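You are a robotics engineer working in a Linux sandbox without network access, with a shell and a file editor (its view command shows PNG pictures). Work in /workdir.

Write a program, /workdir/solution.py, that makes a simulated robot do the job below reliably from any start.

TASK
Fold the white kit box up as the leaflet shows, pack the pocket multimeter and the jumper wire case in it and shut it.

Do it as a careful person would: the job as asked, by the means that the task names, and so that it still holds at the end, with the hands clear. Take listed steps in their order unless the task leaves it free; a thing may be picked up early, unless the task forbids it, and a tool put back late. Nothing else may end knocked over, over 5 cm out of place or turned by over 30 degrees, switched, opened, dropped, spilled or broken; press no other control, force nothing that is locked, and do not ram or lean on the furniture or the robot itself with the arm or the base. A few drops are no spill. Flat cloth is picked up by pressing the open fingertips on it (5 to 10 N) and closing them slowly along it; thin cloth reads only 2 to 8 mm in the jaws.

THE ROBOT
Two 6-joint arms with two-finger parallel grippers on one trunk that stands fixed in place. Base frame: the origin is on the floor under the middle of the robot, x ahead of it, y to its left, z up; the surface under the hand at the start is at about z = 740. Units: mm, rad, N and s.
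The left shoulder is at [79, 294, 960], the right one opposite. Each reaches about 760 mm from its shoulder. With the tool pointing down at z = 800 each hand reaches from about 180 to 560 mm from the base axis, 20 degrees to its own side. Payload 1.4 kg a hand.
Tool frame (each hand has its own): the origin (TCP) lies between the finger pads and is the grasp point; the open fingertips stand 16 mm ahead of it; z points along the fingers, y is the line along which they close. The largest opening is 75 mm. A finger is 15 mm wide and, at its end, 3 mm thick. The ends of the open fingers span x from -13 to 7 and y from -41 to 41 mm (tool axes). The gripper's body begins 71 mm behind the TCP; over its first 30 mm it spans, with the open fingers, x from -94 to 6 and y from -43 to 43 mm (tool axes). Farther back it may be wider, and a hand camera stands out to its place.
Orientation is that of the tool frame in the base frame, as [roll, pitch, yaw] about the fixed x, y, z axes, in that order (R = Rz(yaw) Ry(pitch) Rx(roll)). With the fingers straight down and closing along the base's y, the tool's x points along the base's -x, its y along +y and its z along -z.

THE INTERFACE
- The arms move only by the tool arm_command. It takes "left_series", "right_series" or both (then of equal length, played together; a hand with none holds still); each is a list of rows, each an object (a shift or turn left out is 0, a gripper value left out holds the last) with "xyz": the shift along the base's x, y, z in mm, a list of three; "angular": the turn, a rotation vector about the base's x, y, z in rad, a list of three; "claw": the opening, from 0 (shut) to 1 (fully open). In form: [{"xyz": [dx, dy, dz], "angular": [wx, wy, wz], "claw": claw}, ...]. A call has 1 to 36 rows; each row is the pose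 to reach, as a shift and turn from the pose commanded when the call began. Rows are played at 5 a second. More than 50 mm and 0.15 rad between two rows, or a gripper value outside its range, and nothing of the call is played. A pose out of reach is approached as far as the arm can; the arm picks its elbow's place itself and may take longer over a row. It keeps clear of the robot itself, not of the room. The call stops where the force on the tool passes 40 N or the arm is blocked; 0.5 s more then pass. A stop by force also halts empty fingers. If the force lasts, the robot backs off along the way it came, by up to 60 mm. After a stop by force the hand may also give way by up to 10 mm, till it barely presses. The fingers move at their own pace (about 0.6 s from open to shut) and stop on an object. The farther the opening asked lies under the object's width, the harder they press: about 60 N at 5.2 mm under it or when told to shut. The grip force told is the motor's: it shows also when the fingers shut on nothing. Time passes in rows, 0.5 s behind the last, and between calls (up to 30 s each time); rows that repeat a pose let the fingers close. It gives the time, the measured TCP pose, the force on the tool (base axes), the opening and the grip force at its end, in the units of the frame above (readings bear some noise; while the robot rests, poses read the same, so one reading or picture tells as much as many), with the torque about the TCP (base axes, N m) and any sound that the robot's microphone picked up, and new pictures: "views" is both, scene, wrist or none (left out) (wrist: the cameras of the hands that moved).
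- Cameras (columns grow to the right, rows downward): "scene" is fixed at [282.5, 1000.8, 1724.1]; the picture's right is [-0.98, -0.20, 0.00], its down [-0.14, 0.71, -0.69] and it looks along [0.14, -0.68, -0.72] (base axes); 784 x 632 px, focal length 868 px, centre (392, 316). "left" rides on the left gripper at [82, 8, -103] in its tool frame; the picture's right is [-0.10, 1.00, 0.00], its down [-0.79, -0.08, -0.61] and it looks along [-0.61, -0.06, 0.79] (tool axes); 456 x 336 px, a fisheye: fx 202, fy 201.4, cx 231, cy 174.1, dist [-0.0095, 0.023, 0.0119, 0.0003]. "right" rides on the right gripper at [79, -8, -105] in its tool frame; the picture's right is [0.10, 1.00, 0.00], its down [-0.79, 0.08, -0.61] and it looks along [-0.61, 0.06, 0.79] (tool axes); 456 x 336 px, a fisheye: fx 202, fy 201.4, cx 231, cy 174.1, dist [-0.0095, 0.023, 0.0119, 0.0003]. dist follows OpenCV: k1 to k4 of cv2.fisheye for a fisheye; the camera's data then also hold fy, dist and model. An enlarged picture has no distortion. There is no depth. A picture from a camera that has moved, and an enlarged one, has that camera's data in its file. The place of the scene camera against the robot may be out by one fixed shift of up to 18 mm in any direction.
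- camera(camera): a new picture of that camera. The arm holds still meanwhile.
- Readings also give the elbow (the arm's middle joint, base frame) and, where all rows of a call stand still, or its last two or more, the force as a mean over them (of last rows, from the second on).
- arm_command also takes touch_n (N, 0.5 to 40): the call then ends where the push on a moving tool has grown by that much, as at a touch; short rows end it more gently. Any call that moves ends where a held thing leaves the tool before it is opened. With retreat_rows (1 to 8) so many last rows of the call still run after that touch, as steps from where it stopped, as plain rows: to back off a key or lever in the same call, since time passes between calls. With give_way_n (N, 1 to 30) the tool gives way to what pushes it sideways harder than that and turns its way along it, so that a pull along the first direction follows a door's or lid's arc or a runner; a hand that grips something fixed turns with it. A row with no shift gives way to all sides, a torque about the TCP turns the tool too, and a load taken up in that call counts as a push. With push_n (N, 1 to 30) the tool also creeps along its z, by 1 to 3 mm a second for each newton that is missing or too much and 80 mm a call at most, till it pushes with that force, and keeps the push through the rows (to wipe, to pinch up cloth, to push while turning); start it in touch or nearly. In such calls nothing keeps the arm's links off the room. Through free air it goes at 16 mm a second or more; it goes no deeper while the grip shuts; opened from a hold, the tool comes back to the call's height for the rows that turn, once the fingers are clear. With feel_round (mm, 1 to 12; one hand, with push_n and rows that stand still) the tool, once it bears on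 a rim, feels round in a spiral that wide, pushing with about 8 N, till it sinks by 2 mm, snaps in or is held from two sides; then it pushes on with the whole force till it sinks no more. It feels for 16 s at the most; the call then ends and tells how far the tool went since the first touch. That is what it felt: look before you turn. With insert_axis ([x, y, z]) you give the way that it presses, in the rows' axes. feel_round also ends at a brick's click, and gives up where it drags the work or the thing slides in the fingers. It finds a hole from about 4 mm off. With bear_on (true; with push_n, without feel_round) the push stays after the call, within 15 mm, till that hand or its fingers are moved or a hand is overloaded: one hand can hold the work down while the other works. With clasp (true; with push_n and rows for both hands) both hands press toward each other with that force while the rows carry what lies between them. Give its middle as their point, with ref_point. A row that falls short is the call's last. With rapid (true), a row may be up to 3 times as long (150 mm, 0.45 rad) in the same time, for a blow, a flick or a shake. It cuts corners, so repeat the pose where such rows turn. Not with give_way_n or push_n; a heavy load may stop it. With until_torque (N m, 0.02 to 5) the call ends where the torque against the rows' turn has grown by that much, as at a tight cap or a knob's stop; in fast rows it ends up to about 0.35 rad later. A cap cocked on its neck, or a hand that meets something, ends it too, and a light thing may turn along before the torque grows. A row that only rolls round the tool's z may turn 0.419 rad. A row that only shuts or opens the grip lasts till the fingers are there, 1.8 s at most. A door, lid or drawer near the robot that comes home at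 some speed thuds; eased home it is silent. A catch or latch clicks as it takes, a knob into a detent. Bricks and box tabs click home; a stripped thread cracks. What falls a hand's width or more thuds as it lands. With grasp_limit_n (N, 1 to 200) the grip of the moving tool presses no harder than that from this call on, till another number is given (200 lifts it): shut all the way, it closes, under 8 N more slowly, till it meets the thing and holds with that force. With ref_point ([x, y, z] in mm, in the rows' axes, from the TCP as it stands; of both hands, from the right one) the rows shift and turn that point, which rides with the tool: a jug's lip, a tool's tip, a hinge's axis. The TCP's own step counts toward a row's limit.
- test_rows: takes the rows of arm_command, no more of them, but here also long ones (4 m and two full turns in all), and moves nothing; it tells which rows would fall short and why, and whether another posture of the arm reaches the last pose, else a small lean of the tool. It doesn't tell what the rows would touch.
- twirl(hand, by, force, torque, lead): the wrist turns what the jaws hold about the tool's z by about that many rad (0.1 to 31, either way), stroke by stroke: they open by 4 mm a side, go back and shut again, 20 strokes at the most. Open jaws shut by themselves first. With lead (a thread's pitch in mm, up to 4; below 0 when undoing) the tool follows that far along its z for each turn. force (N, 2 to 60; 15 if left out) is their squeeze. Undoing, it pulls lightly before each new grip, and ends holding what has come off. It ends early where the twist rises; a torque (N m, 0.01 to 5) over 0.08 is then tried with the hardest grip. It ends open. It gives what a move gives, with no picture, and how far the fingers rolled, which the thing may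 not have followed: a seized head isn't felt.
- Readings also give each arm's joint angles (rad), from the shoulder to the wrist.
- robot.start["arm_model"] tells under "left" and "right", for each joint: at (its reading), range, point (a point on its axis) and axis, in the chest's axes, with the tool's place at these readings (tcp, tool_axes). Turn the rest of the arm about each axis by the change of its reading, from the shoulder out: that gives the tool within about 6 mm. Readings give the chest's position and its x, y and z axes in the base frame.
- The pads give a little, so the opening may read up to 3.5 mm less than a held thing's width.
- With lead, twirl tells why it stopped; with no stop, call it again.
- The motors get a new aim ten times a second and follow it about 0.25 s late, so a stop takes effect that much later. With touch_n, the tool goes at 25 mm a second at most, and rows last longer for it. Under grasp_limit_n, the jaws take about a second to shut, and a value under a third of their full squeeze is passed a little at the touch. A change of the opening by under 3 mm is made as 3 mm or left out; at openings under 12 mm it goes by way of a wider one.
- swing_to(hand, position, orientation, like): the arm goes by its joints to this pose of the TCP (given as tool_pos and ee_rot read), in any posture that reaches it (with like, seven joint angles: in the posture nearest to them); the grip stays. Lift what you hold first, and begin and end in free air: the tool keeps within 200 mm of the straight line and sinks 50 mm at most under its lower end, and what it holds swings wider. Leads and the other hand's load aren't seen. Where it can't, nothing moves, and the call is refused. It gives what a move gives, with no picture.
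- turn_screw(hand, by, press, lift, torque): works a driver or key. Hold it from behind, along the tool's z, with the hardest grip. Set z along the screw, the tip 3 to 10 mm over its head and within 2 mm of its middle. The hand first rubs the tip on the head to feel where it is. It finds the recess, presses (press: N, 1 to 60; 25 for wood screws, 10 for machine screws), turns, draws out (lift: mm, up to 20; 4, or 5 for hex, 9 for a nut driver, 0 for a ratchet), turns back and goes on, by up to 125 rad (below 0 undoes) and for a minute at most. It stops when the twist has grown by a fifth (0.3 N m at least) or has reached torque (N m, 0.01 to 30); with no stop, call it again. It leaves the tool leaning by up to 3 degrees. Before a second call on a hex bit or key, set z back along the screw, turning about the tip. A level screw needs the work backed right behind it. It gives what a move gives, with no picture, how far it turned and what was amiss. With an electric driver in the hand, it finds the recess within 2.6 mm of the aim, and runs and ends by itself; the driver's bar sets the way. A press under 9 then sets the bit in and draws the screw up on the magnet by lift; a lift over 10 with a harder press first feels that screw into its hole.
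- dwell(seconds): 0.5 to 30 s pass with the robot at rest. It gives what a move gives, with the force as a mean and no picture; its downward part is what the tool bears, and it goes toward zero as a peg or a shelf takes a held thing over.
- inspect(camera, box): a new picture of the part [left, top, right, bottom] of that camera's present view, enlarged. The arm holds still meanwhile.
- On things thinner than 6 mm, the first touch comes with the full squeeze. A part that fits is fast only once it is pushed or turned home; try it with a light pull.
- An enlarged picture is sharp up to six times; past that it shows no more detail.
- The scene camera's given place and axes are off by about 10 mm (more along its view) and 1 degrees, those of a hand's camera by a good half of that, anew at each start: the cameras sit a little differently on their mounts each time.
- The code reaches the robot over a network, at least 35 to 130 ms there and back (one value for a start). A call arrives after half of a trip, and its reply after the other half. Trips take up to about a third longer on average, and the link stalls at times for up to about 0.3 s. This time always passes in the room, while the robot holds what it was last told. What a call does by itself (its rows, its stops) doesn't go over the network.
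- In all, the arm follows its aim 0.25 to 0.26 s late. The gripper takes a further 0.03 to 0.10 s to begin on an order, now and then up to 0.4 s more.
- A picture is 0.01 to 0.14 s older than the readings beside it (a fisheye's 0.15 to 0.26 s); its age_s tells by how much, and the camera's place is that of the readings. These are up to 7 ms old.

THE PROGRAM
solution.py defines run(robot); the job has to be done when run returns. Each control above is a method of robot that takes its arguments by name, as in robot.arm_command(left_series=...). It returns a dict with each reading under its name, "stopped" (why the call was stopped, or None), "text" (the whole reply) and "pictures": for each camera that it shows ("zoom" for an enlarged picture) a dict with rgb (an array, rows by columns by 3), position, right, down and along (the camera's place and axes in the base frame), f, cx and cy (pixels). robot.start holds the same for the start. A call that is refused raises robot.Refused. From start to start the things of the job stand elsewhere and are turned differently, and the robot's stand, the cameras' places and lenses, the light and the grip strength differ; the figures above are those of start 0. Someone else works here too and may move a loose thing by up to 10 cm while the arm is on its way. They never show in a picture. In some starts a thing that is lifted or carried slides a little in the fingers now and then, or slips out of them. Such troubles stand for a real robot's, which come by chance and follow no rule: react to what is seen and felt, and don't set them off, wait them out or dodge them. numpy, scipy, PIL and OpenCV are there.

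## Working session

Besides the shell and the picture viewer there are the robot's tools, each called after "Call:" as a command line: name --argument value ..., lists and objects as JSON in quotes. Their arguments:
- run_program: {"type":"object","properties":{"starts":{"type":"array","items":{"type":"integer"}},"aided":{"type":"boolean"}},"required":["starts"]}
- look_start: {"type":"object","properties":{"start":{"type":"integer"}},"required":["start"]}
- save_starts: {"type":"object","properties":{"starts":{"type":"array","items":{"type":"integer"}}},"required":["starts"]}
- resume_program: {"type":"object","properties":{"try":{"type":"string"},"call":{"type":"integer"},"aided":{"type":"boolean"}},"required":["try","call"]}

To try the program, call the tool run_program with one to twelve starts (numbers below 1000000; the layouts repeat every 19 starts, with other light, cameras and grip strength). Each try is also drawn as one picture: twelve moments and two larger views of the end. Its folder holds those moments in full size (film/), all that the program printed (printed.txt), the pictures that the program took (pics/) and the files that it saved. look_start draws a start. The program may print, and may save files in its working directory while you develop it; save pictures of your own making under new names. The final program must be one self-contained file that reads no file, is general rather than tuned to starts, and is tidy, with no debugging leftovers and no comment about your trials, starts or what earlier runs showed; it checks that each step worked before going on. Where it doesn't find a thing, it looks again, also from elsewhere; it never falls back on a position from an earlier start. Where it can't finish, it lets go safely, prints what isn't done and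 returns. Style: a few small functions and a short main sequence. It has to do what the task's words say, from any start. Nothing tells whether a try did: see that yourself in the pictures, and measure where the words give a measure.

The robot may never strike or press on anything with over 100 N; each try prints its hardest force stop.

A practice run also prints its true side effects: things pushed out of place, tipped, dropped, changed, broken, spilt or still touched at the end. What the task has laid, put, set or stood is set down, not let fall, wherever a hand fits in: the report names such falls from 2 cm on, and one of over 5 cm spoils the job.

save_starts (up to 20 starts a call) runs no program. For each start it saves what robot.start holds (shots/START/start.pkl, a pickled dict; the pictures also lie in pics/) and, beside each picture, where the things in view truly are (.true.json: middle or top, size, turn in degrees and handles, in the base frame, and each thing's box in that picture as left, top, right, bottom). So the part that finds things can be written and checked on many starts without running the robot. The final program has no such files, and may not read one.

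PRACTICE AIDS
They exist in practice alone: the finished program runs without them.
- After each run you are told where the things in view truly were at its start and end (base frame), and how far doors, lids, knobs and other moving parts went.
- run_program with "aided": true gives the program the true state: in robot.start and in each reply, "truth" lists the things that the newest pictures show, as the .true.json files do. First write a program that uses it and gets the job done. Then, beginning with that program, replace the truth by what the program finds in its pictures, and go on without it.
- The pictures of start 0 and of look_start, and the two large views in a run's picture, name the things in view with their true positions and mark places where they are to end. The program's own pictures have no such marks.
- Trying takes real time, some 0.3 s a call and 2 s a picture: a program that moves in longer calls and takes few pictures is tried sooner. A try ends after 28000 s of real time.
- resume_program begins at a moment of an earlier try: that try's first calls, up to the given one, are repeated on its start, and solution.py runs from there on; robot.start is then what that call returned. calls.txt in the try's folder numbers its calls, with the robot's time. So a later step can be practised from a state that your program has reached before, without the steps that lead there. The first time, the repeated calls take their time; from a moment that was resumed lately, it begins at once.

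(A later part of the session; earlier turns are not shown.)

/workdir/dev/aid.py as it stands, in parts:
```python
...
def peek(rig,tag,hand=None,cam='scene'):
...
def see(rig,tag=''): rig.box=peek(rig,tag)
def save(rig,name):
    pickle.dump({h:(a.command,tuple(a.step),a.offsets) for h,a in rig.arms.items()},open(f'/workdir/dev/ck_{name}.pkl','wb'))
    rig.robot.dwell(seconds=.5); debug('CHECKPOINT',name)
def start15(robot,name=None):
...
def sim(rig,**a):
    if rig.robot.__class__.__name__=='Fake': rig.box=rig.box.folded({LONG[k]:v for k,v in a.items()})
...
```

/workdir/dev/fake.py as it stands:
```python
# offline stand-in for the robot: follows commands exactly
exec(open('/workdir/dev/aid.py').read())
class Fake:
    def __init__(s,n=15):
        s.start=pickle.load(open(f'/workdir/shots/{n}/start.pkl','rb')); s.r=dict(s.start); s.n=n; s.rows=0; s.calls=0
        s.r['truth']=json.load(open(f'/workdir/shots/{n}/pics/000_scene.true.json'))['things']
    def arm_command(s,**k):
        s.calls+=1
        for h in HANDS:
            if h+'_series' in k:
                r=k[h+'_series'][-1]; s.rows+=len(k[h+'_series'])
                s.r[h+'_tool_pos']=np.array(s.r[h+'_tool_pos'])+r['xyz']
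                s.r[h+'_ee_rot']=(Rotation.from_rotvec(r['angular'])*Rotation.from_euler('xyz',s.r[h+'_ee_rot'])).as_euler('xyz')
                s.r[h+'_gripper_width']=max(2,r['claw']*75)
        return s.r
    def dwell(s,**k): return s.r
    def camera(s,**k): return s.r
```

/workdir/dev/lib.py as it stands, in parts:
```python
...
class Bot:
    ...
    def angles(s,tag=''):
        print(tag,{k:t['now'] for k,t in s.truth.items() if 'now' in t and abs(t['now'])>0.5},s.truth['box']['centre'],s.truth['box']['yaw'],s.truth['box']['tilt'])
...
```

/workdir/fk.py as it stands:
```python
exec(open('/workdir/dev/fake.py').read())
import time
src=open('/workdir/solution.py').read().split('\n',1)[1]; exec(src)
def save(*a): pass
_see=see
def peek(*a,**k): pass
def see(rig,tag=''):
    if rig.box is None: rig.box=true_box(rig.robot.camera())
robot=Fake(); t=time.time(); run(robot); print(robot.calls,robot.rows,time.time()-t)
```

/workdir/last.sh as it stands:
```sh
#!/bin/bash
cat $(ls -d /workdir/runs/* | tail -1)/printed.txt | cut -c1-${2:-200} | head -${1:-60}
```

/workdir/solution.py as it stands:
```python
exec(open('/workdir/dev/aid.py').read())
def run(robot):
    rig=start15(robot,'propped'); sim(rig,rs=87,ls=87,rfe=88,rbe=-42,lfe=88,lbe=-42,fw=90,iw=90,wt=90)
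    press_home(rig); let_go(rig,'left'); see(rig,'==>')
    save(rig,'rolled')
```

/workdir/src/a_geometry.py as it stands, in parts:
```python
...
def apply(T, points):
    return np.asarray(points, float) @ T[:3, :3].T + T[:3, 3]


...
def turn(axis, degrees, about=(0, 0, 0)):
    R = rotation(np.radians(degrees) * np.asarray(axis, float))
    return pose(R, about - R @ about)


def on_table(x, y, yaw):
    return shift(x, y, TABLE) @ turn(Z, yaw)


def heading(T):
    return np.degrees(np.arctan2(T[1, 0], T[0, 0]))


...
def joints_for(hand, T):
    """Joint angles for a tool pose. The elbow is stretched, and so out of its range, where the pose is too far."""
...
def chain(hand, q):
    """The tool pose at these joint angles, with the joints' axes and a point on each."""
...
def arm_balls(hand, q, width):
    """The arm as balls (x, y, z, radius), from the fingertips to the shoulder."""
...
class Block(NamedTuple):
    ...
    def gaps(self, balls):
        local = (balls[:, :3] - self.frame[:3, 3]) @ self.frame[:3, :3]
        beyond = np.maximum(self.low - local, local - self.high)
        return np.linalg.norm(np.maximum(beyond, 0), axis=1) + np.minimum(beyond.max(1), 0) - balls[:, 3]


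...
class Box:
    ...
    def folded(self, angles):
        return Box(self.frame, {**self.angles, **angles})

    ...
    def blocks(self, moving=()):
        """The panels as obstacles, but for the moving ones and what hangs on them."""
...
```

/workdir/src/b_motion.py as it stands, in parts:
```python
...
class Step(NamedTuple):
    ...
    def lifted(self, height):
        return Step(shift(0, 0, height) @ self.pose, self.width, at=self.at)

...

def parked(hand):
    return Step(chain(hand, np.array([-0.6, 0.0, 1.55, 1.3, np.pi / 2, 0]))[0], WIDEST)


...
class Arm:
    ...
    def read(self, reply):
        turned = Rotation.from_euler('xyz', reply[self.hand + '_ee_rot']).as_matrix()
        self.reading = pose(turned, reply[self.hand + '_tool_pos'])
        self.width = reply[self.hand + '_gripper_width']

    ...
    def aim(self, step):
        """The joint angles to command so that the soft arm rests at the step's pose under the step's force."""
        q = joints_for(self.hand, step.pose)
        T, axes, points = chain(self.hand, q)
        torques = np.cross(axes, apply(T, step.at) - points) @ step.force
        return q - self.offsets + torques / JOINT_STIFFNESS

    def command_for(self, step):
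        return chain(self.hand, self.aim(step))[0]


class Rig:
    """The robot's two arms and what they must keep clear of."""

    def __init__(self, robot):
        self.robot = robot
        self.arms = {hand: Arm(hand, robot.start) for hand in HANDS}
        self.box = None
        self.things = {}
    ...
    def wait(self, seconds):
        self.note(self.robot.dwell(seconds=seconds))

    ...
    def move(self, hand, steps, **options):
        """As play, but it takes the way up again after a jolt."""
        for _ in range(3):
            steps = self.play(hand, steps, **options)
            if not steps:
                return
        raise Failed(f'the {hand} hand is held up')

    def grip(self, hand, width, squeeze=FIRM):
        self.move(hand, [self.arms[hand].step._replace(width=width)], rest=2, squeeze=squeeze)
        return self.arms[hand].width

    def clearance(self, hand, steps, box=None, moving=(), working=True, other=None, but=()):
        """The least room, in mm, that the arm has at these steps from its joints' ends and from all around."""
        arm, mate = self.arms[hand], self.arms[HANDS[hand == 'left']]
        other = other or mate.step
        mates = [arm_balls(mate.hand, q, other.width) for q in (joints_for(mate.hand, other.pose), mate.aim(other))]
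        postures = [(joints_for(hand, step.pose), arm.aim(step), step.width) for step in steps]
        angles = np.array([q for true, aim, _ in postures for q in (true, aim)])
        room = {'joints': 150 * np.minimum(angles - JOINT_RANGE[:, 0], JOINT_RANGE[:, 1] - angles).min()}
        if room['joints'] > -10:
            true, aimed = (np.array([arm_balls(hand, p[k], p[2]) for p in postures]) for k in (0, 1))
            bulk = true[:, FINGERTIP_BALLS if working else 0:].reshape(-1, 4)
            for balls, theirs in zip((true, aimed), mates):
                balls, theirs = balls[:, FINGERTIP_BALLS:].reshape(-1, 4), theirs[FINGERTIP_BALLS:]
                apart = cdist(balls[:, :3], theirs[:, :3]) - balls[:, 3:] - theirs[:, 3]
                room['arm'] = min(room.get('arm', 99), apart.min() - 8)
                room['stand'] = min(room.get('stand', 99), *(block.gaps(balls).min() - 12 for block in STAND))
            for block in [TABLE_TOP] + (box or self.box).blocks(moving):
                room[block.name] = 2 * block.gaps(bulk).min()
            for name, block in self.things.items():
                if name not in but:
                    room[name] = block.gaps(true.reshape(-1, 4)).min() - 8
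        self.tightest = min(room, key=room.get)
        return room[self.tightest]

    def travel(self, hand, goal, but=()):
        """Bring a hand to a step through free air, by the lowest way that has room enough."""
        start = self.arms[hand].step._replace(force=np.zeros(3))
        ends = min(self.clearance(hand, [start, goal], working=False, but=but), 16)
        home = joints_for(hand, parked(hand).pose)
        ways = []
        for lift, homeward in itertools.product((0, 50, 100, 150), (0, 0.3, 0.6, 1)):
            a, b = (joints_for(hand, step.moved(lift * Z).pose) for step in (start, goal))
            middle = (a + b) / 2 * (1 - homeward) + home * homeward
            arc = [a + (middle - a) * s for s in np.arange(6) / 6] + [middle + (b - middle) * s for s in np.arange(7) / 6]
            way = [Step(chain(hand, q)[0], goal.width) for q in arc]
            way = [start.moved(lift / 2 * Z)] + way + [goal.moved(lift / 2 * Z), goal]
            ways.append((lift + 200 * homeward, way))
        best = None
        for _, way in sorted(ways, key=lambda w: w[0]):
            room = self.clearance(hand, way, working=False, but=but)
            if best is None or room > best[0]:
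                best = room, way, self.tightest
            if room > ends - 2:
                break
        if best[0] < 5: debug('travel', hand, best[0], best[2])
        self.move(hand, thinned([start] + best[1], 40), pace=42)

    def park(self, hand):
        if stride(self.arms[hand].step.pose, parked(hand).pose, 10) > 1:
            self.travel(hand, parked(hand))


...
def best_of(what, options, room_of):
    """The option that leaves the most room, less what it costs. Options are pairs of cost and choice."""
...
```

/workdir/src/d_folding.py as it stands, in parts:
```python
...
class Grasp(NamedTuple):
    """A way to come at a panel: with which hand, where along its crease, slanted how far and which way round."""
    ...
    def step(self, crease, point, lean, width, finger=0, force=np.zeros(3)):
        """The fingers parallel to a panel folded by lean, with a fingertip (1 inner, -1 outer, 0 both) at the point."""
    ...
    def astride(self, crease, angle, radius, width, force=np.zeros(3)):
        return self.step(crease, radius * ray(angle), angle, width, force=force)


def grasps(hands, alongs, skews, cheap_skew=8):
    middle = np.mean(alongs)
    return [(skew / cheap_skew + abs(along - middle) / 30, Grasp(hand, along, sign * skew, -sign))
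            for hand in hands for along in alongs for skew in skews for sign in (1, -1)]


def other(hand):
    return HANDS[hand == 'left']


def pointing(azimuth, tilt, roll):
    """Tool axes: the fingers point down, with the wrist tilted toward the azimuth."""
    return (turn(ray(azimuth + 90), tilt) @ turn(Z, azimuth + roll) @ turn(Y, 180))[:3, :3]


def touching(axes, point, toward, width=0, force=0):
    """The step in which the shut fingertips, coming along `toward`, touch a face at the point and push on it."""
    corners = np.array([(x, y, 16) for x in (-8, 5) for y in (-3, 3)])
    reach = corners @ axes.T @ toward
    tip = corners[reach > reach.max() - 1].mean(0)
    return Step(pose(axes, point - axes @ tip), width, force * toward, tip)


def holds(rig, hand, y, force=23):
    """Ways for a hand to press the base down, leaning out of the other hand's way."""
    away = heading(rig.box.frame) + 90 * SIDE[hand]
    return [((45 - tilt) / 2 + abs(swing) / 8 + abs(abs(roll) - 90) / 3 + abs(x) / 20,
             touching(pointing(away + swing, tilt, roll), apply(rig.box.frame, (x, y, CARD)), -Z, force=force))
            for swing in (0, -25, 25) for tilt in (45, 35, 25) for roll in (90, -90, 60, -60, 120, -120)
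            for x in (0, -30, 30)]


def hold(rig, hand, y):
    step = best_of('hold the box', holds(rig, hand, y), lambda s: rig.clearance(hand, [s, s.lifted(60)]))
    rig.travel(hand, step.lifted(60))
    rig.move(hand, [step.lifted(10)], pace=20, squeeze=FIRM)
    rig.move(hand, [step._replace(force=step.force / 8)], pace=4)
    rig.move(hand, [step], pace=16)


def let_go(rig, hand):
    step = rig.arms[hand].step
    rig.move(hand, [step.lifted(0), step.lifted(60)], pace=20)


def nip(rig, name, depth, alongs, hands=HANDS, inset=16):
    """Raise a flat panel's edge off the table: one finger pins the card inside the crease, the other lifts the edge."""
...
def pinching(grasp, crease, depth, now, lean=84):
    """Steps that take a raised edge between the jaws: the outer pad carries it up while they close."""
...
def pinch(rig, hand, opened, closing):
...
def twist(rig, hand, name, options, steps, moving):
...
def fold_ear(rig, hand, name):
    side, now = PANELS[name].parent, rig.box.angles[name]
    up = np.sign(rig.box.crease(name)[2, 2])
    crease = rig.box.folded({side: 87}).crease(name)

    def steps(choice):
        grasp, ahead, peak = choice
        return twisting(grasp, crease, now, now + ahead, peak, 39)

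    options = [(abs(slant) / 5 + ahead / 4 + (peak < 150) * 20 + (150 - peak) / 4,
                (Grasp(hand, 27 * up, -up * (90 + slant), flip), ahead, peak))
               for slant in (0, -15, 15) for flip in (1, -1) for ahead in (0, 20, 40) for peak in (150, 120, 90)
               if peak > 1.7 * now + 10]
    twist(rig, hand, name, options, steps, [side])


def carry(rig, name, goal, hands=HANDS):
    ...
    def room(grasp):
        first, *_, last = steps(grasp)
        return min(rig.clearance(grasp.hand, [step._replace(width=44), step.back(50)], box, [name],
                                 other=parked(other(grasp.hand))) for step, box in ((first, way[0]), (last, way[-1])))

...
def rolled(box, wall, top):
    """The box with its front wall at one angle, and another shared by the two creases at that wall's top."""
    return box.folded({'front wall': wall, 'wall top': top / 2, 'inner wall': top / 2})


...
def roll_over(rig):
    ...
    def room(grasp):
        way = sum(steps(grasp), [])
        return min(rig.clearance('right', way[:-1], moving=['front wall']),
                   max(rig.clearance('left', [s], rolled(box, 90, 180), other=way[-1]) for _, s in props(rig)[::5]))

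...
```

```bash
cd /workdir && tail -1 runs/053_start15/calls.txt && cp dev/ck_rolled.pkl dev/ck_latched.pkl && python - <<'E'
s=open('src/d_folding.py').read()
s+='''

def raise_lid(rig):
    """Take the lid by its flap and draw the back wall up against the ears."""
    box = rig.box

    def steps(grasp):
        opened, closing, radius = pinching(grasp, box.crease('lid flap'), 38.3, box.angles['lid flap'])

        def at(wall, lid, flap, force=0):
            crease = box.folded({'back wall': wall, 'lid': lid}).crease('lid flap')
            return grasp.astride(crease, flap, radius, 0, force * crease[:3, 1])

        up = [at(wall, wall / 12, 84 - wall * 1.1, wall / 90) for wall in np.linspace(0, 90, 10)] + [at(90, 26, -15, 1)]
        return opened, closing, up, [at(75, 18, -10), at(54, 15, 0)]

    grasp = best_of('raise the lid', grasps(['left'], (-30, 0, 30), (0, 15, 25)), lambda g: rig.clearance(
        'left', sum(steps(g), [])[::2], moving=['back wall']))
    opened, closing, up, back = steps(grasp)
    pinch(rig, 'left', opened, closing)
    rig.move('left', up, pace=20)
    rig.wait(6)
    peek(rig, 'peak', 'left')
    rig.move('left', back, pace=20)
    rig.grip('left', 30)
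    rig.move('left', [rig.arms['left'].step.back(40)], pace=20)


def fold_wing(rig, name):
    box, now = rig.box, rig.box.angles[name]
    wall, lid = box.angles['back wall'], box.angles['lid']
    up = np.sign(box.crease(name)[2, 2])

    def steps(choice):
        grasp, ahead, lift, peak = choice

        def at(angle, share):
            raised = min(wall + lift * share, 90)
            crease = box.folded({'back wall': raised, 'lid': lid + wall + lift * share - raised}).crease(name)
            return grasp.astride(crease, angle, 30, 0)

        opened = grasp.step(box.crease(name), 30 * ray(now), now + ahead, 50)
        over = [at(now + ahead + (peak - now - ahead) * share, share) for share in np.linspace(0, 1, 11)]
        back = [at(peak - 0.42 * peak * share, 1 - share) for share in np.linspace(0, 1, 6)]
        loose = back[-1]._replace(width=24)
        return [opened.back(40), opened], over, back, [loose, loose.back(40)]

    options = [(abs(slant) / 5 + ahead / 4 + abs(lift) / 8 + (peak < 145) * 20 + (145 - peak) / 4,
                (Grasp('left', -40 * up, -up * (90 + slant), flip), ahead, lift, peak))
               for slant in (0, -10, -20) for flip in (1, -1) for ahead in (0, 20, 40) for lift in (0, 15, 30)
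               for peak in (145, 90) if peak > 1.7 * now + 10]
    twist(rig, 'left', name, options, steps, [name])
'''
open('src/d_folding.py','w').write(s)
open('solution.py','w').write('''exec(open('/workdir/dev/aid.py').read())
def run(robot):
    rig=start15(robot,'latched'); sim(rig,rs=89,ls=89,rfe=90,rbe=-42,lfe=90,lbe=-42,fw=90,iw=90,wt=90)
    if robot.__class__.__name__=='Fake': rig.box=Box(on_table(360,96,0),rig.box.angles)
    rig.park('left'); hold(rig,'right',-15)
    for e,k in (('left back ear','lbe'),('right back ear','rbe')):
        for _ in range(2):
            if rig.box.angles[e]<80: fold_ear(rig,'left',e); see(rig,'-->'); sim(rig,**{k:52 if _==0 else 88})
    save(rig,'ears')
    for _ in range(3):
        if rig.box.angles['lid flap']<14: nip(rig,'lid flap',38.3,(-30,0,30),['left']); see(rig,'-->'); sim(rig,lfp=16)
    raise_lid(rig); see(rig,'==>'); sim(rig,bw=53,l=15,lfp=0)
    save(rig,'lid')
    if robot.__class__.__name__=='Fake':
        fold_wing(rig,'left lid wing'); fold_wing(rig,'right lid wing')
''')
E
python fk.py 2>&1| tail -17 | cut -c1-200
```

```text
334 671.0 s dwell
travel left 0.6 arm
plan hold the box z[0.0, 0.42, -0.91] x[-1.0, 0.0, -0.0] 22.2 right side
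plan fold the left back ear left -27.0 75.0 -1 40 90 26.0 stand
plan fold the left back ear left -27.0 90.0 -1 0 120 0.8 arm
plan fold the right back ear left 27.0 -90.0 -1 20 120 23.0 arm
plan fold the right back ear left 27.0 -90.0 -1 0 120 26.7 arm
plan raise the lid flap left 0 0 -1 56.8 lid
plan raise the lid left 0 0 -1 29.1 joints
plan fold the left lid wing left -40.0 -70.0 1 40 15 145 23.5 joints
plan fold the right lid wing left 40.0 90.0 -1 20 30 145 7.6 arm
65 562 2.4015822410583496
```

```bash
cd /workdir && cat > dev/t.py <<'E'
exec(open('/workdir/dev/aid.py').read())
exec(open('/workdir/dev/fake.py').read())
rig=start15(Fake(),'rolled')
rig.things={}
A={k:90 for k in PANELS if 'lid' not in k and k!='base' and 'back' not in k}
code={'joints':'j','stand':'s','arm':'a','table':'t','lid':'l','lid flap':'f'}
for bx in ((360,95,0),(350,30,0)):
  rig.box=Box(on_table(*bx),A)
  Rt=(turn(ray(0),35)@turn(Z,0)@turn(Y,180))[:3,:3]
  mates={'parked':parked('right'),'base':touching(pointing(-90,25,90),apply(rig.box.frame,(0,-15,3)),-Z,force=23),
    'base35':touching(pointing(-90,35,90),apply(rig.box.frame,(0,-5,3)),-Z,force=23),
    'top':touching(pointing(-90,30,0),apply(rig.box.frame,(0,-77,50)),-Z,force=15)}
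  print({k:(round(rig.clearance('right',[m],other=parked('left'))),rig.tightest) for k,m in mates.items()})
  for name in ('left back ear','right back ear'):
    print(bx,name,list(mates),'; ear -45..150')
    crease=rig.box.crease(name); up=np.sign(crease[2,2])
    for slant in (-15,0,15,30):
      for flip in (1,-1):
        line=''
        for m in mates.values():
            g=Grasp('left',27*up,-up*(90+slant),flip)
            for th in range(-45,151,15):
                r=rig.clearance('left',[g.astride(crease,th,39,3)],moving=[PANELS[name].parent],other=m)
                line+='#' if r>3 else code.get(rig.tightest,'.')
            line+=' | '
        if '###' in line: print(f'  {slant:3d} {flip:2d}',line)
E
python dev/t.py 2>&1 | cut -c1-220
```

```text
[0.0] start 408,105,4.7 
{'parked': (35, 'joints'), 'base': (21, 'right side'), 'base35': (9, 'wall top'), 'top': (-34, 'joints')}
(360, 95, 0) left back ear ['parked', 'base', 'base35', 'top'] ; ear -45..150
  -15  1 ss#####jjjjjjj | ss#####jjjjjjj | ss#####jjjjjjj | ss#####jjjjjjj | 
  -15 -1 jj############ | jj########aaaa | jj#########aaa | jj##########aa | 
    0  1 s######jjjjjjj | s######jjjjjjj | s######jjjjjjj | s######jjjjjjj | 
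    0 -1 jjj########### | jjj########aaa | jjj########aaa | jjj########aaa | 
   15  1 ########jjjjjj | ########jjjjjj | ########jjjjjj | #aa#####jjjjjj | 
   15 -1 jjjj#####ss### | jjjj#####ss### | jjjj#####ss### | jjjj#####ss### | 
   30  1 ########sjjjjj | aaaaaaa#sjjjjj | aaaaaaa#sjjjjj | aaaaa###sjjjjj | 
(360, 95, 0) right back ear ['parked', 'base', 'base35', 'top'] ; ear -45..150
  -15  1 #####jjjjjjj## | #####jjjjjjaaa | #####jjjjjjaaa | #####jjjjjjaaa | 
  -15 -1 j############# | j###########aa | j###########aa | j##########aaa | 
    0  1 ####jjjjjjjj## | ####jjjjjjjjaa | ####jjjjjjjjaa | ####jjjjjjjj## | 
    0 -1 j############# | j############a | j############a | j###########a# | 
   15  1 ####jjjjjjjj## | #aaajjjjjjjjaa | #aaajjjjjjjj#a | ####jjjjjjjj## | 
   15 -1 ############## | aaaaa########a | ############## | ############## | 
   30  1 ###jjjjjjjjjj# | aaaajjjjjjjjj# | aaaajjjjjjjjj# | ###jjjjjjjjjj# | 
   30 -1 #####jjjjjj### | aaaaaajjjjj### | aaaaajjjjjj### | #####jjjjjj### | 
{'parked': (35, 'joints'), 'base': (21, 'right side'), 'base35': (9, 'wall top'), 'top': (-9, 'joints')}
(350, 30, 0) left back ear ['parked', 'base', 'base35', 'top'] ; ear -45..150
  -15  1 ss######jjjjjj | ss######jjjjjj | ss######jjjjjj | ss######jjjjjj | 
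  -15 -1 jjj########### | jjj#######aaaa | jjj########aaa | jjj########aaa | 
    0  1 ss######jjjjjj | ss######jjjjjj | ss######jjjjjj | ss######jjjjjj | 
    0 -1 jjjj########## | jjjj#######aaa | jjjj#######aaa | jjjj#######aaa | 
   15  1 #########jjjjj | #########jjjjj | #########jjjjj | aaaa#####jjjjj | 
   30  1 #######ssjjjjj | aaaaaaassjjjjj | aaaaaaassjjjjj | aaaa###ssjjjjj | 
(350, 30, 0) right back ear ['parked', 'base', 'base35', 'top'] ; ear -45..150
  -15  1 ####jjjjjjj### | ####jjjjjjjaaa | ####jjjjjjjaaa | ####jjjjjjjaaa | 
  -15 -1 ############## | ############aa | ############aa | ###########aaa | 
    0  1 ####jjjjjjj### | ####jjjjjjjaaa | ####jjjjjjjaaa | ####jjjjjjj### | 
    0 -1 ############## | #############a | #############a | ############a# | 
   15  1 ###jjjjjjjjj## | #aaajjjjjjjjaa | #aaajjjjjjjj#a | ###jjjjjjjjj## | 
   15 -1 ############## | aaaaa########a | ############## | ############## | 
   30  1 ###jjjjjjjjj## | aaajjjjjjjjj## | aaajjjjjjjjj## | ###jjjjjjjjj## | 
   30 -1 ####jjjjjjj### | aaaaajjjjjj### | aaaajjjjjjj### | ####jjjjjjj### | 
```

```bash
cd /workdir && python - <<'E'
s=open('src/d_folding.py').read()
s=s.replace('''def let_go(rig, hand):''','''def steady(rig):
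    """The right hand bears on the finished front wall, with its jaws astride the top."""
    crease = rig.box.crease('front wall')

    def seat(grasp):
        return grasp.step(crease, np.array([-12, 45, 0]), 45, 22, 1, -15 * Z)

    grasp = best_of('steady the box', grasps(['right'], (-40, 0, 40), (0, 15, 30), 3), lambda g: rig.clearance(
        'right', [seat(g), seat(g).lifted(50)], moving=['front wall']))
    bear(rig, 'right', seat(grasp))


def let_go(rig, hand):''')
s=s.replace('''    rig.travel(hand, step.lifted(60))
    rig.move(hand, [step.lifted(10)], pace=20, squeeze=FIRM)''','''    bear(rig, hand, step)


def bear(rig, hand, step):
    rig.travel(hand, step.lifted(60))
    rig.move(hand, [step.lifted(10)], pace=20, squeeze=FIRM)''')
s=s.replace("for peak in (150, 120, 90)\n","for peak in (150, 135, 120, 90)\n")
open('src/d_folding.py','w').write(s)
s=open('solution.py').read()
s=s.replace("hold(rig,'right',-15)","steady(rig); peek(rig,'steady','right')")
open('solution.py','w').write(s)
E
python fk.py 2>&1| tail -17 | cut -c1-200
```

```text
travel left 0.6 arm
plan steady the box right 0 0 1 58.9 stand
plan fold the left back ear left -27.0 75.0 -1 40 150 18.3 arm
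plan fold the left back ear left -27.0 90.0 -1 0 150 22.4 stand
plan fold the right back ear left 27.0 -90.0 -1 20 150 48.0 arm
plan fold the right back ear left 27.0 -90.0 -1 0 150 48.0 arm
plan raise the lid flap left 0 0 -1 56.8 lid
plan raise the lid left 0 0 -1 29.1 joints
plan fold the left lid wing left -40.0 -70.0 1 40 15 145 23.5 joints
plan fold the right lid wing left 40.0 90.0 -1 0 30 145 9.6 joints
67 642 1.872713565826416
```

Call:
resume_program --try "053_start15" --call 334 --aided true

```text
start 15: the program crashed; ended at 718 s after 21 calls; force stops 0; side effects: kit box front is still touched; kit box inner is still touched; picture: runs/054_start15/film.png
truly, at the start (base frame, mm): white kit box middle [408.0, 105.0, 741.0], turned 5.0 degrees; pocket multimeter middle [339.0, -268.0, 751.0], turned -165.0 degrees; white kit box inside top [408.0, 107.0, 743.0], turned 5.0 degrees; jumper wire case middle [467.0, -211.0, 749.0], turned 131.0 degrees; white kit box inner wall middle [421.0, -53.0, 741.0], turned to 0.0 degrees (shut 90.0, open 0.0); white kit box wall top middle [419.0, -26.0, 741.0], turned to -0.0 degrees (shut 90.0, open 0.0); white kit box left front ear middle [297.0, -12.0, 741.0], turned to -0.0 degrees (shut 90.0, open 0.0); white kit box lid flap middle [383.0, 405.0, 741.0], turned to 0.0 degrees (shut 90.0, open 0.0); white kit box front wall middle [417.0, 0.0, 741.0], turned to -0.0 degrees (shut 90.0, open 0.0); white kit box left lid wing middle [281.0, 304.0, 741.0], turned to 0.0 degrees (shut 90.0, open 0.0); white kit box lid middle [391.0, 310.0, 741.0], turned to 0.0 degrees (shut 90.0, open 0.0); white kit box right front ear middle [537.0, 8.0, 741.0], turned to -0.0 degrees (shut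 90.0, open 0.0); white kit box left back ear middle [280.0, 200.0, 741.0], turned to 0.0 degrees (shut 90.0, open 0.0); white kit box left side middle [288.0, 95.0, 741.0], turned to 0.0 degrees (shut 90.0, open 0.0); white kit box right lid wing middle [501.0, 322.0, 741.0], turned to 0.0 degrees (shut 90.0, open 0.0); white kit box back wall middle [399.0, 210.0, 741.0], turned to -0.0 degrees (shut 90.0, open 0.0)
truly, at the end (base frame, mm): white kit box middle [369.0, 53.0, 763.0], turned -6.0 degrees; pocket multimeter middle [339.0, -268.0, 751.0], turned -165.0 degrees; white kit box inside top [369.0, 54.0, 765.0], turned -6.0 degrees; jumper wire case middle [467.0, -211.0, 749.0], turned 131.0 degrees; white kit box front wall middle [360.0, -32.0, 764.0], turned to 89.6 degrees (shut 90.0, open 0.0); white kit box inner wall middle [361.0, -25.0, 768.0], turned to 102.3 degrees (shut 90.0, open 0.0); white kit box wall top middle [360.0, -35.0, 788.0], turned to 76.6 degrees (shut 90.0, open 0.0); white kit box left back ear middle [265.0, 153.0, 811.0], turned to -40.7 degrees (shut 90.0, open 0.0); white kit box left front ear middle [293.0, -21.0, 766.0], turned to 89.6 degrees (shut 90.0, open 0.0); white kit box back wall middle [378.0, 138.0, 807.0], turned to 58.2 degrees (shut 90.0, open 0.0); white kit box left lid wing middle [263.0, 101.0, 886.0], turned to -0.0 degrees (shut 90.0, open 0.0); white kit box left side middle [272.0, 57.0, 786.0], turned to 88.7 degrees (shut 90.0, open 0.0); white kit box lid middle [373.0, 91.0, 884.0], turned to 61.1 degrees (shut 90.0, open 0.0); white kit box right side middle [465.0, 37.0, 786.0], turned to 88.7 degrees (shut 90.0, open 0.0); white kit box right back ear middle [493.0, 128.0, 811.0], turned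 to -43.2 degrees (shut 90.0, open 0.0); white kit box lid flap middle [366.0, 25.0, 953.0], turned to -1.4 degrees (shut 90.0, open 0.0)
truly, parts that move: white kit box inner wall turns from 90 (shut) to 0 (open) degrees: 0 at the start, 0 to 120.7 on the way, 102.3 at the end; white kit box wall top turns from 90 (shut) to 0 (open) degrees: -0 at the start, -0 to 80.3 on the way, 76.6 at the end; white kit box left front ear turns from 90 (shut) to 0 (open) degrees: -0 at the start, -0 to 89.9 on the way, 89.6 at the end; white kit box lid flap turns from 90 (shut) to 0 (open) degrees: 0 at the start, -12.3 to 1.1 on the way, -1.4 at the end; white kit box front wall turns from 90 (shut) to 0 (open) degrees: -0 at the start, -0 to 90.6 on the way, 89.6 at the end; white kit box left lid wing turns from 90 (shut) to 0 (open) degrees: 0 at the start, -1 to 1.3 on the way, -0 at the end; white kit box lid turns from 90 (shut) to 0 (open) degrees: 0 at the start, -2.2 to 86.7 on the way, 61.1 at the end; white kit box right front ear turns from 90 (shut) to 0 (open) degrees: -0 at the start, -0 to -0 on the way, -0 at the end
[671.0] start 361,93,-0.1 rs=89 ls=89 lfe=90 rbe=-43 lbe=-40 fw=90 wt=79 iw=100
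travel left 0.6 arm
plan steady the box right 0 0 1 43.6 right front ear
[684.8] steady 358,49,-3.1 z798.0 t44 rs=89 ls=89 lfe=90 rbe=-43 lbe=-40 fw=90 wt=79 iw=102 bw=-3 l=-2| r [ -6.7 -42.4 15.9][ -6.1 -59.7 2.1] e[ -4.3 -15.8 -28.5][-6.5 -0.5 -1.2] w22.2 F[0 2 5]
plan fold the left back ear left -27.0 75.0 -1 40 150 18.2 arm
[692.1] gripped 367,53,-0.7 z765.0 t17 rs=89 ls=89 lfe=90 rbe=-43 lbe=-40 fw=90 wt=76 iw=103 bw=-32 l=84 llw=1 lfp=1| l [-114.1 150.9 30.5][-114.1 150.9 30.5] e[-7.8 1.3 0.4][-0. 1.4 -0.5] w0.0 F[-3 2 4]
TEXT the right forearm leant on something, up to 4 N
STOP stopped in row 7 (right hand): the held thing left the tool; the commanded pose is now the measured one []
[711.2] peak 364,47,-5.0 z759.0 t12 rs=89 ls=89 lfe=90 rbe=-43 lbe=-43 fw=90 wt=77 iw=102 bw=92 l=64 lfp=-12| l [-63. 121.4 57.1][-63. 121.4 57.1] e[28.8 31.8 25.6][ 6.4 -5.9 2.7] w0.0 F[ 6 11 13]
STOP stopped in row 15 (right hand): the held thing left the tool; the commanded pose is now the measured one []
[718.1] --> 368,43,-6.8 z763.0 t15 rs=89 ls=89 lfe=90 rbe=-43 lbe=-41 fw=90 wt=77 iw=102 bw=58 l=61 lfp=-1
plan fold the left back ear left -27.0 75.0 -1 20 150 -15.1 joints
Traceback (most recent call last):
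  File "solution.py", line 8, in run
    if rig.box.angles[e]<80: fold_ear(rig,'left',e); see(rig,'-->'); sim(rig,**{k:52 if _==0 else 88})
                             ~~~~~~~~^^^^^^^^^^^^^^
  File "/workdir/src/d_folding.py", line 212, in fold_ear
    twist(rig, hand, name, options, steps, [side])
    ~~~~~^^^^^^^^^^^^^^^^^^^^^^^^^^^^^^^^^^^^^^^^^
  File "/workdir/src/d_folding.py", line 185, in twist
    choice = best_of('fold the ' + name, options, lambda c: rig.clearance(hand, sum(steps(c), [])[::2], moving=moving))
  File "/workdir/src/b_motion.py", line 199, in best_of
    raise Failed(f'no room to {what}')
<run_path>.Failed: no room to fold the left back ear
```

```bash
cd /workdir && ./last.sh 9 | sed 's/rs=.*lfe=[0-9]*//; s/fw=.* iw=[0-9]*//'
```

```text
[671.0] start 361,93,-0.1  rbe=-43 lbe=-40 
travel left 0.6 arm
plan steady the box right 0 0 1 43.6 right front ear
[684.8] steady 358,49,-3.1 z798.0 t44  rbe=-43 lbe=-40  bw=-3 l=-2| r [ -6.7 -42.4 15.9][ -6.1 -59.7 2.1] e[ -4.3 -15.8 -28.5][-6.5 -0.5 -1.2] w22.2 F[0 2 5]
plan fold the left back ear left -27.0 75.0 -1 40 150 18.2 arm
[692.1] gripped 367,53,-0.7 z765.0 t17  rbe=-43 lbe=-40  bw=-32 l=84 llw=1 lfp=1| l [-114.1 150.9 30.5][-114.1 150.9 30.5] e[-7.8 1.3 0.4][-0. 1.4 -0.5] w0.0 F[-3 2
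TEXT the right forearm leant on something, up to 4 N
STOP stopped in row 7 (right hand): the held thing left the tool; the commanded pose is now the measured one []
[711.2] peak 364,47,-5.0 z759.0 t12  rbe=-43 lbe=-43  bw=92 l=64 lfp=-12| l [-63. 121.4 57.1][-63. 121.4 57.1] e[28.8 31.8 25.6][ 6.4 -5.9 2.7] w0.0 F[ 6 11 13]
```

```bash
cd /workdir && python - <<'E'
s=open('src/b_motion.py').read()
a=s.index("    def clearance("); b=s.index("    def travel(")
s=s[:a]+'''    def clearance(self, hand, steps, box=None, moving=(), working=True, mate=None, but=()):
        """The least room, in mm, that the arm has at these steps from its joints' ends and from all around."""
        arm, rest = self.arms[hand], self.arms[other(hand)]
        postures = arm.postures(steps)
        angles = postures.reshape(-1, 6)
        room = {'joints': 150 * np.minimum(angles - JOINT_RANGE[:, 0], JOINT_RANGE[:, 1] - angles).min()}
        if room['joints'] > -10:
            both = arm.bulk(steps, postures)
            for balls, theirs in zip(both, rest.bulk([rest.step]) if mate is None else mate):
                balls, theirs = (b[:, FINGERTIP_BALLS:].reshape(-1, 4) for b in (balls, theirs))
                apart = cdist(balls[:, :3], theirs[:, :3]) - balls[:, 3:] - theirs[:, 3]
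                room['arm'] = min(room.get('arm', 99), apart.min() - 8)
                room['stand'] = min(room.get('stand', 99), *(block.gaps(balls).min() - 12 for block in STAND))
            bulk = both[0, :, FINGERTIP_BALLS if working else 0:].reshape(-1, 4)
            for block in [TABLE_TOP] + (box or self.box).blocks(moving):
                room[block.name] = 2 * block.gaps(bulk).min()
            for name, block in self.things.items():
                if name not in but:
                    room[name] = block.gaps(both[0].reshape(-1, 4)).min() - 8
        self.tightest = min(room, key=room.get)
        return room[self.tightest]

    def alone(self, hand, steps, **options):
        """The clearance with the other arm parked."""
        return self.clearance(hand, steps, mate=self.arms[other(hand)].bulk([parked(other(hand))]), **options)

'''+s[b:]
s=s.replace('''    def command_for(self, step):
        return chain(self.hand, self.aim(step))[0]
''','''    def command_for(self, step):
        return chain(self.hand, self.aim(step))[0]

    def postures(self, steps):
        """The joint angles at the steps: as they truly will be, and as they are commanded."""
        return np.array([[joints_for(self.hand, step.pose) for step in steps], [self.aim(step) for step in steps]])

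    def bulk(self, steps, postures=None):
        return np.array([[arm_balls(self.hand, q, step.width) for q, step in zip(angles, steps)]
                         for angles in (self.postures(steps) if postures is None else postures)])
''')
s=s.replace('''def parked(hand):''','''def other(hand):
    return HANDS[hand == 'left']


def parked(hand):''')
open('src/b_motion.py','w').write(s)
s=open('src/d_folding.py').read()
s=s.replace('''def other(hand):
    return HANDS[hand == 'left']


''','')
a=s.index("def holds("); b=s.index("def bear(")
s=s[:a]+'''def holds(rig, hand, force=23):
    """Ways for a hand to press the base down, leaning out of the other hand's way."""
    away = heading(rig.box.frame) + 90 * SIDE[hand]
    return [((45 - tilt) / 5 + abs(swing) / 15 + abs(abs(roll) - 90) / 15 + abs(x) / 30 + abs(y - 50) / 30,
             touching(pointing(away + swing, tilt, roll), apply(rig.box.frame, (x, y, CARD)), -Z, force=force))
            for swing in (0, -30, 30) for tilt in (45, 35, 25) for roll in (90, -90, 55, -55, 125, -125)
            for x in (0, -45, 45) for y in ((50,) if hand == 'left' else (-25, 0, 25))]


def hold(rig, hand, work, box=None):
    """A hand presses the base down where it leaves room for the other hand's steps."""
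    arm, mate = rig.arms[hand], rig.arms[other(hand)].bulk(work)
    if arm.step.force[2] < -10 and rig.clearance(hand, [arm.step], box, mate=mate) > 4:
        return
    step = best_of('hold the box', holds(rig, hand), lambda s: min(
        rig.clearance(hand, [s], box, mate=mate), rig.alone(hand, [s, s.lifted(60)])))
    let_go(rig, hand)
    if rig.clearance(hand, [step, step.lifted(60)]) < 20:
        rig.park(other(hand))
    bear(rig, hand, step)


'''+s[b:]
a=s.index("def steady("); b=s.index("def let_go(")
s=s[:a]+s[b:]
s=s.replace('''    step = rig.arms[hand].step
    rig.move(hand, [step.lifted(0), step.lifted(60)], pace=20)''','''    step = rig.arms[hand].step
    if step.force.any():
        rig.move(hand, [step.lifted(0), step.lifted(60)], pace=20)''')
s=s.replace('''lambda g: rig.clearance(
        g.hand, steps(g), other=parked(other(g.hand)) if len(hands) > 1 else None))''','''lambda g: (
        rig.alone if len(hands) > 1 else rig.clearance)(g.hand, steps(g)))''')
s=s.replace('''lambda g: rig.clearance(
        g.hand, sum(steps(g), [])[::2], moving=[name], other=parked(other(g.hand))))''','''lambda g: rig.alone(
        g.hand, sum(steps(g), [])[::2], moving=[name]))''')
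s=s.replace('''min(rig.clearance(grasp.hand, [step._replace(width=44), step.back(50)], box, [name],
                                 other=parked(other(grasp.hand))) for step''','''min(rig.alone(grasp.hand, [step._replace(width=44), step.back(50)], box=box, moving=[name])
                   for step''')
s=s.replace("rolled(box, 90, 180), other=way[-1])","rolled(box, 90, 180), mate=rig.arms['right'].bulk(way[-1:]))")
s=s.replace('''    choice = best_of('fold the ' + name, options, lambda c: rig.clearance(hand, sum(steps(c), [])[::2], moving=moving))
    coming, over, back, leaving = steps(choice)
''','''    choice = best_of('fold the ' + name, options, lambda c: rig.alone(hand, sum(steps(c), [])[::2], moving=moving))
    coming, over, back, leaving = steps(choice)
    hold(rig, other(hand), coming + over[::2] + leaving)
''')
s=s.replace('''lambda g: rig.clearance(
        'left', sum(steps(g), [])[::2], moving=['back wall']))
    opened, closing, up, back = steps(grasp)
''','''lambda g: rig.alone(
        'left', sum(steps(g), [])[::2], moving=['back wall']))
    opened, closing, up, back = steps(grasp)
    hold(rig, 'right', up, box.folded({'back wall': 90, 'lid': 26}))
''')
open('src/d_folding.py','w').write(s)
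s=open('solution.py').read()
s=s.replace("rig.park('left'); steady(rig); peek(rig,'steady','right')","pass")
s=s.replace("sim(rig,**{k:52 if _==0 else 88})","sim(rig,**{k:88})")
open('solution.py','w').write(s)
E
python fk.py 2>&1| tail -17 | cut -c1-200
```

```text
plan fold the left back ear left -27.0 75.0 -1 40 150 26.0 stand
plan hold the box z[-0.35, 0.61, -0.71] x[-0.51, -0.76, -0.41] -1.9 inner wall
travel left 0.6 arm
plan fold the right back ear left 27.0 -90.0 -1 20 150 60.5 joints
plan hold the box z[0.35, 0.61, -0.71] x[0.51, -0.76, -0.41] 7.4 inner wall
plan raise the lid flap left 0 0 -1 56.8 lid
plan raise the lid left 0 0 -1 29.1 joints
plan hold the box z[-0.35, 0.61, -0.71] x[-0.87, -0.5, -0.0] 23.6 inner wall
plan fold the left lid wing left -40.0 -70.0 1 40 15 145 23.5 joints
plan fold the right lid wing left 40.0 90.0 -1 0 30 145 9.6 joints
plan hold the box z[0.0, 0.42, -0.91] x[-1.0, 0.0, -0.0] 15.0 wall top
70 705 6.159679889678955
```

```bash
cd /workdir && ls && wc -l src/* dev/*.py && cat solution.py && cat dev/aid.py
```

```text
all_scene.png
dev
fk.py
geo.py
last.sh
m.png
m2.png
mont.py
pics
rect.png
rect.py
rectall.py
runs
shots
solution.py
src
start0
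  248 src/a_geometry.py
  214 src/b_motion.py
  411 src/d_folding.py
   61 dev/aid.py
   53 dev/body.py
   41 dev/cal.py
   43 dev/collfit.py
   22 dev/collfit2.py
   17 dev/fake.py
   63 dev/fit0.py
   61 dev/kin.py
   60 dev/lib.py
   49 dev/model.py
  152 dev/old_lever.py
  102 dev/old_lever2.py
  113 dev/old_nip.py
  145 dev/old_nip2.py
   41 dev/refine.py
   21 dev/scan.py
    9 dev/stiff.py
   26 dev/t.py
   21 dev/x15.py
 1973 total
exec(open('/workdir/dev/aid.py').read())
def run(robot):
    rig=start15(robot,'latched'); sim(rig,rs=89,ls=89,rfe=90,rbe=-42,lfe=90,lbe=-42,fw=90,iw=90,wt=90)
    if robot.__class__.__name__=='Fake': rig.box=Box(on_table(360,96,0),rig.box.angles)
    pass
    for e,k in (('left back ear','lbe'),('right back ear','rbe')):
        for _ in range(2):
            if rig.box.angles[e]<80: fold_ear(rig,'left',e); see(rig,'-->'); sim(rig,**{k:88})
    save(rig,'ears')
    for _ in range(3):
        if rig.box.angles['lid flap']<14: nip(rig,'lid flap',38.3,(-30,0,30),['left']); see(rig,'-->'); sim(rig,lfp=16)
    raise_lid(rig); see(rig,'==>'); sim(rig,bw=53,l=15,lfp=0)
    save(rig,'lid')
    if robot.__class__.__name__=='Fake':
        fold_wing(rig,'left lid wing'); fold_wing(rig,'right lid wing')
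# development harness: builds the namespace from src/*.py, with truth-based beliefs
import glob,pickle,os,json
for f in sorted(glob.glob('/workdir/src/*.py')): exec(compile(open(f).read(),f,'exec'))
np.set_printoptions(suppress=True,precision=1,linewidth=200)
RIG=[None]
def fmt(a):
    if isinstance(a,(float,np.floating)): return round(float(a),1)
    if isinstance(a,tuple): return tuple(fmt(x) for x in a)
    if isinstance(a,dict): return {k:fmt(v) for k,v in a.items()}
    return a
def debug(*a): print(*[fmt(x) for x in a],flush=True)
def describe(o):
    if isinstance(o,np.ndarray) and o.shape==(3,3): o=Step(pose(o),0)
    if isinstance(o,Step): return f"z{np.round(o.pose[:3,2],2).tolist()} x{np.round(o.pose[:3,0],2).tolist()}"
    if isinstance(o,tuple): return ' '.join(str(describe(x)) for x in o)
    return fmt(o)
TRUTH={}
def true_box(reply):
    for t in reply.get('truth') or []: TRUTH[t['name'].replace('white kit box','').strip() or 'base']=t
    new={t['name'].replace('white kit box','').strip() or 'base':t for t in reply.get('truth') or []}
    ang={k:t['now'] for k,t in TRUTH.items() if 'now' in t}
    b=TRUTH['base']; x0=np.r_[b['centre'][:2],b['yaw']]
    flat=Box(pose(),ang)
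    loc=[];tgt=[]
    for k,t in new.items():
        if 'pivot' in t:
            a=flat.crease(k); loc.append((a[:3,3],a[:3,2])); tgt.append(t['pivot'])
    def res(x):
        B=on_table(*x); out=[x[:2]-x0[:2],[(x[2]-x0[2])*.7]]
        for (p,a),t in zip(loc,tgt): out.append(np.cross(apply(B,p)-t,B[:3,:3]@a))
        return np.concatenate(out)
    x=least_squares(res,x0).x
    return Box(on_table(*x),ang)
SHORT=lambda k:''.join(w[0] for w in k.split())+('' if k!='lid flap' else 'p')
def show(box): return f"{box.frame[0,3]:.0f},{box.frame[1,3]:.0f},{heading(box.frame):.1f} "+(f"z{TRUTH['base']['centre'][2]} t{TRUTH['base']['tilt']} " if TRUTH['base']['centre'][2]>742 else '')+' '.join(f'{SHORT(k)}={v:.0f}' for k,v in box.angles.items() if abs(v)>1)
def peek(rig,tag,hand=None,cam='scene'):
    box=true_box(rig.robot.camera(camera=cam)) if cam else rig.box
    s=''
    if hand:
        a=rig.arms[hand]; B=inverse(box.frame); e=B[:3,:3]@(a.pose[:3,3]-a.step.pose[:3,3]); de=np.degrees(B[:3,:3]@rotvec(a.pose[:3,:3]@a.step.pose[:3,:3].T))
        s=f" | {hand[0]} {apply(B@a.pose,(5,a.width/2,16))}{apply(B@a.pose,(5,-a.width/2,16))} e{e}{de} w{a.width} F{np.round(rig.reply[hand+'_contact_force']).astype(int)}"
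        s=' '.join(s.split())
    debug(f"[{rig.reply['time_s']}]",tag,show(box)+s)
    return box
def see(rig,tag=''): rig.box=peek(rig,tag)
def save(rig,name):
    pickle.dump({h:(a.command,tuple(a.step),a.offsets) for h,a in rig.arms.items()},open(f'/workdir/dev/ck_{name}.pkl','wb'))
    rig.robot.dwell(seconds=.5); debug('CHECKPOINT',name)
def start15(robot,name=None):
    rig=Rig(robot); RIG[0]=rig; rig.reply=robot.start
    for h,o in (('left',[0.04,0.5,-0.45,0.28,-0.65,-5.03]),('right',[-1.16,2.22,-2.56,3.6,0.17,-3.37])):
        a=rig.arms[h]; a.offsets=np.radians(o); a.step=Step(a.pose,a.width)
    if name:
        for h,(c,s,o) in pickle.load(open(f'/workdir/dev/ck_{name}.pkl','rb')).items(): rig.arms[h].command=c; rig.arms[h].step=Step(*s)
    rig.things['leaflet']=Block('leaflet',on_table(635,175,11)@turn(Y,27),(0,-210,0),(150,210,297))
    see(rig,'start')
    return rig

def sim(rig,**a):
    if rig.robot.__class__.__name__=='Fake': rig.box=rig.box.folded({LONG[k]:v for k,v in a.items()})
LONG={SHORT(k):k for k in PANELS}
```

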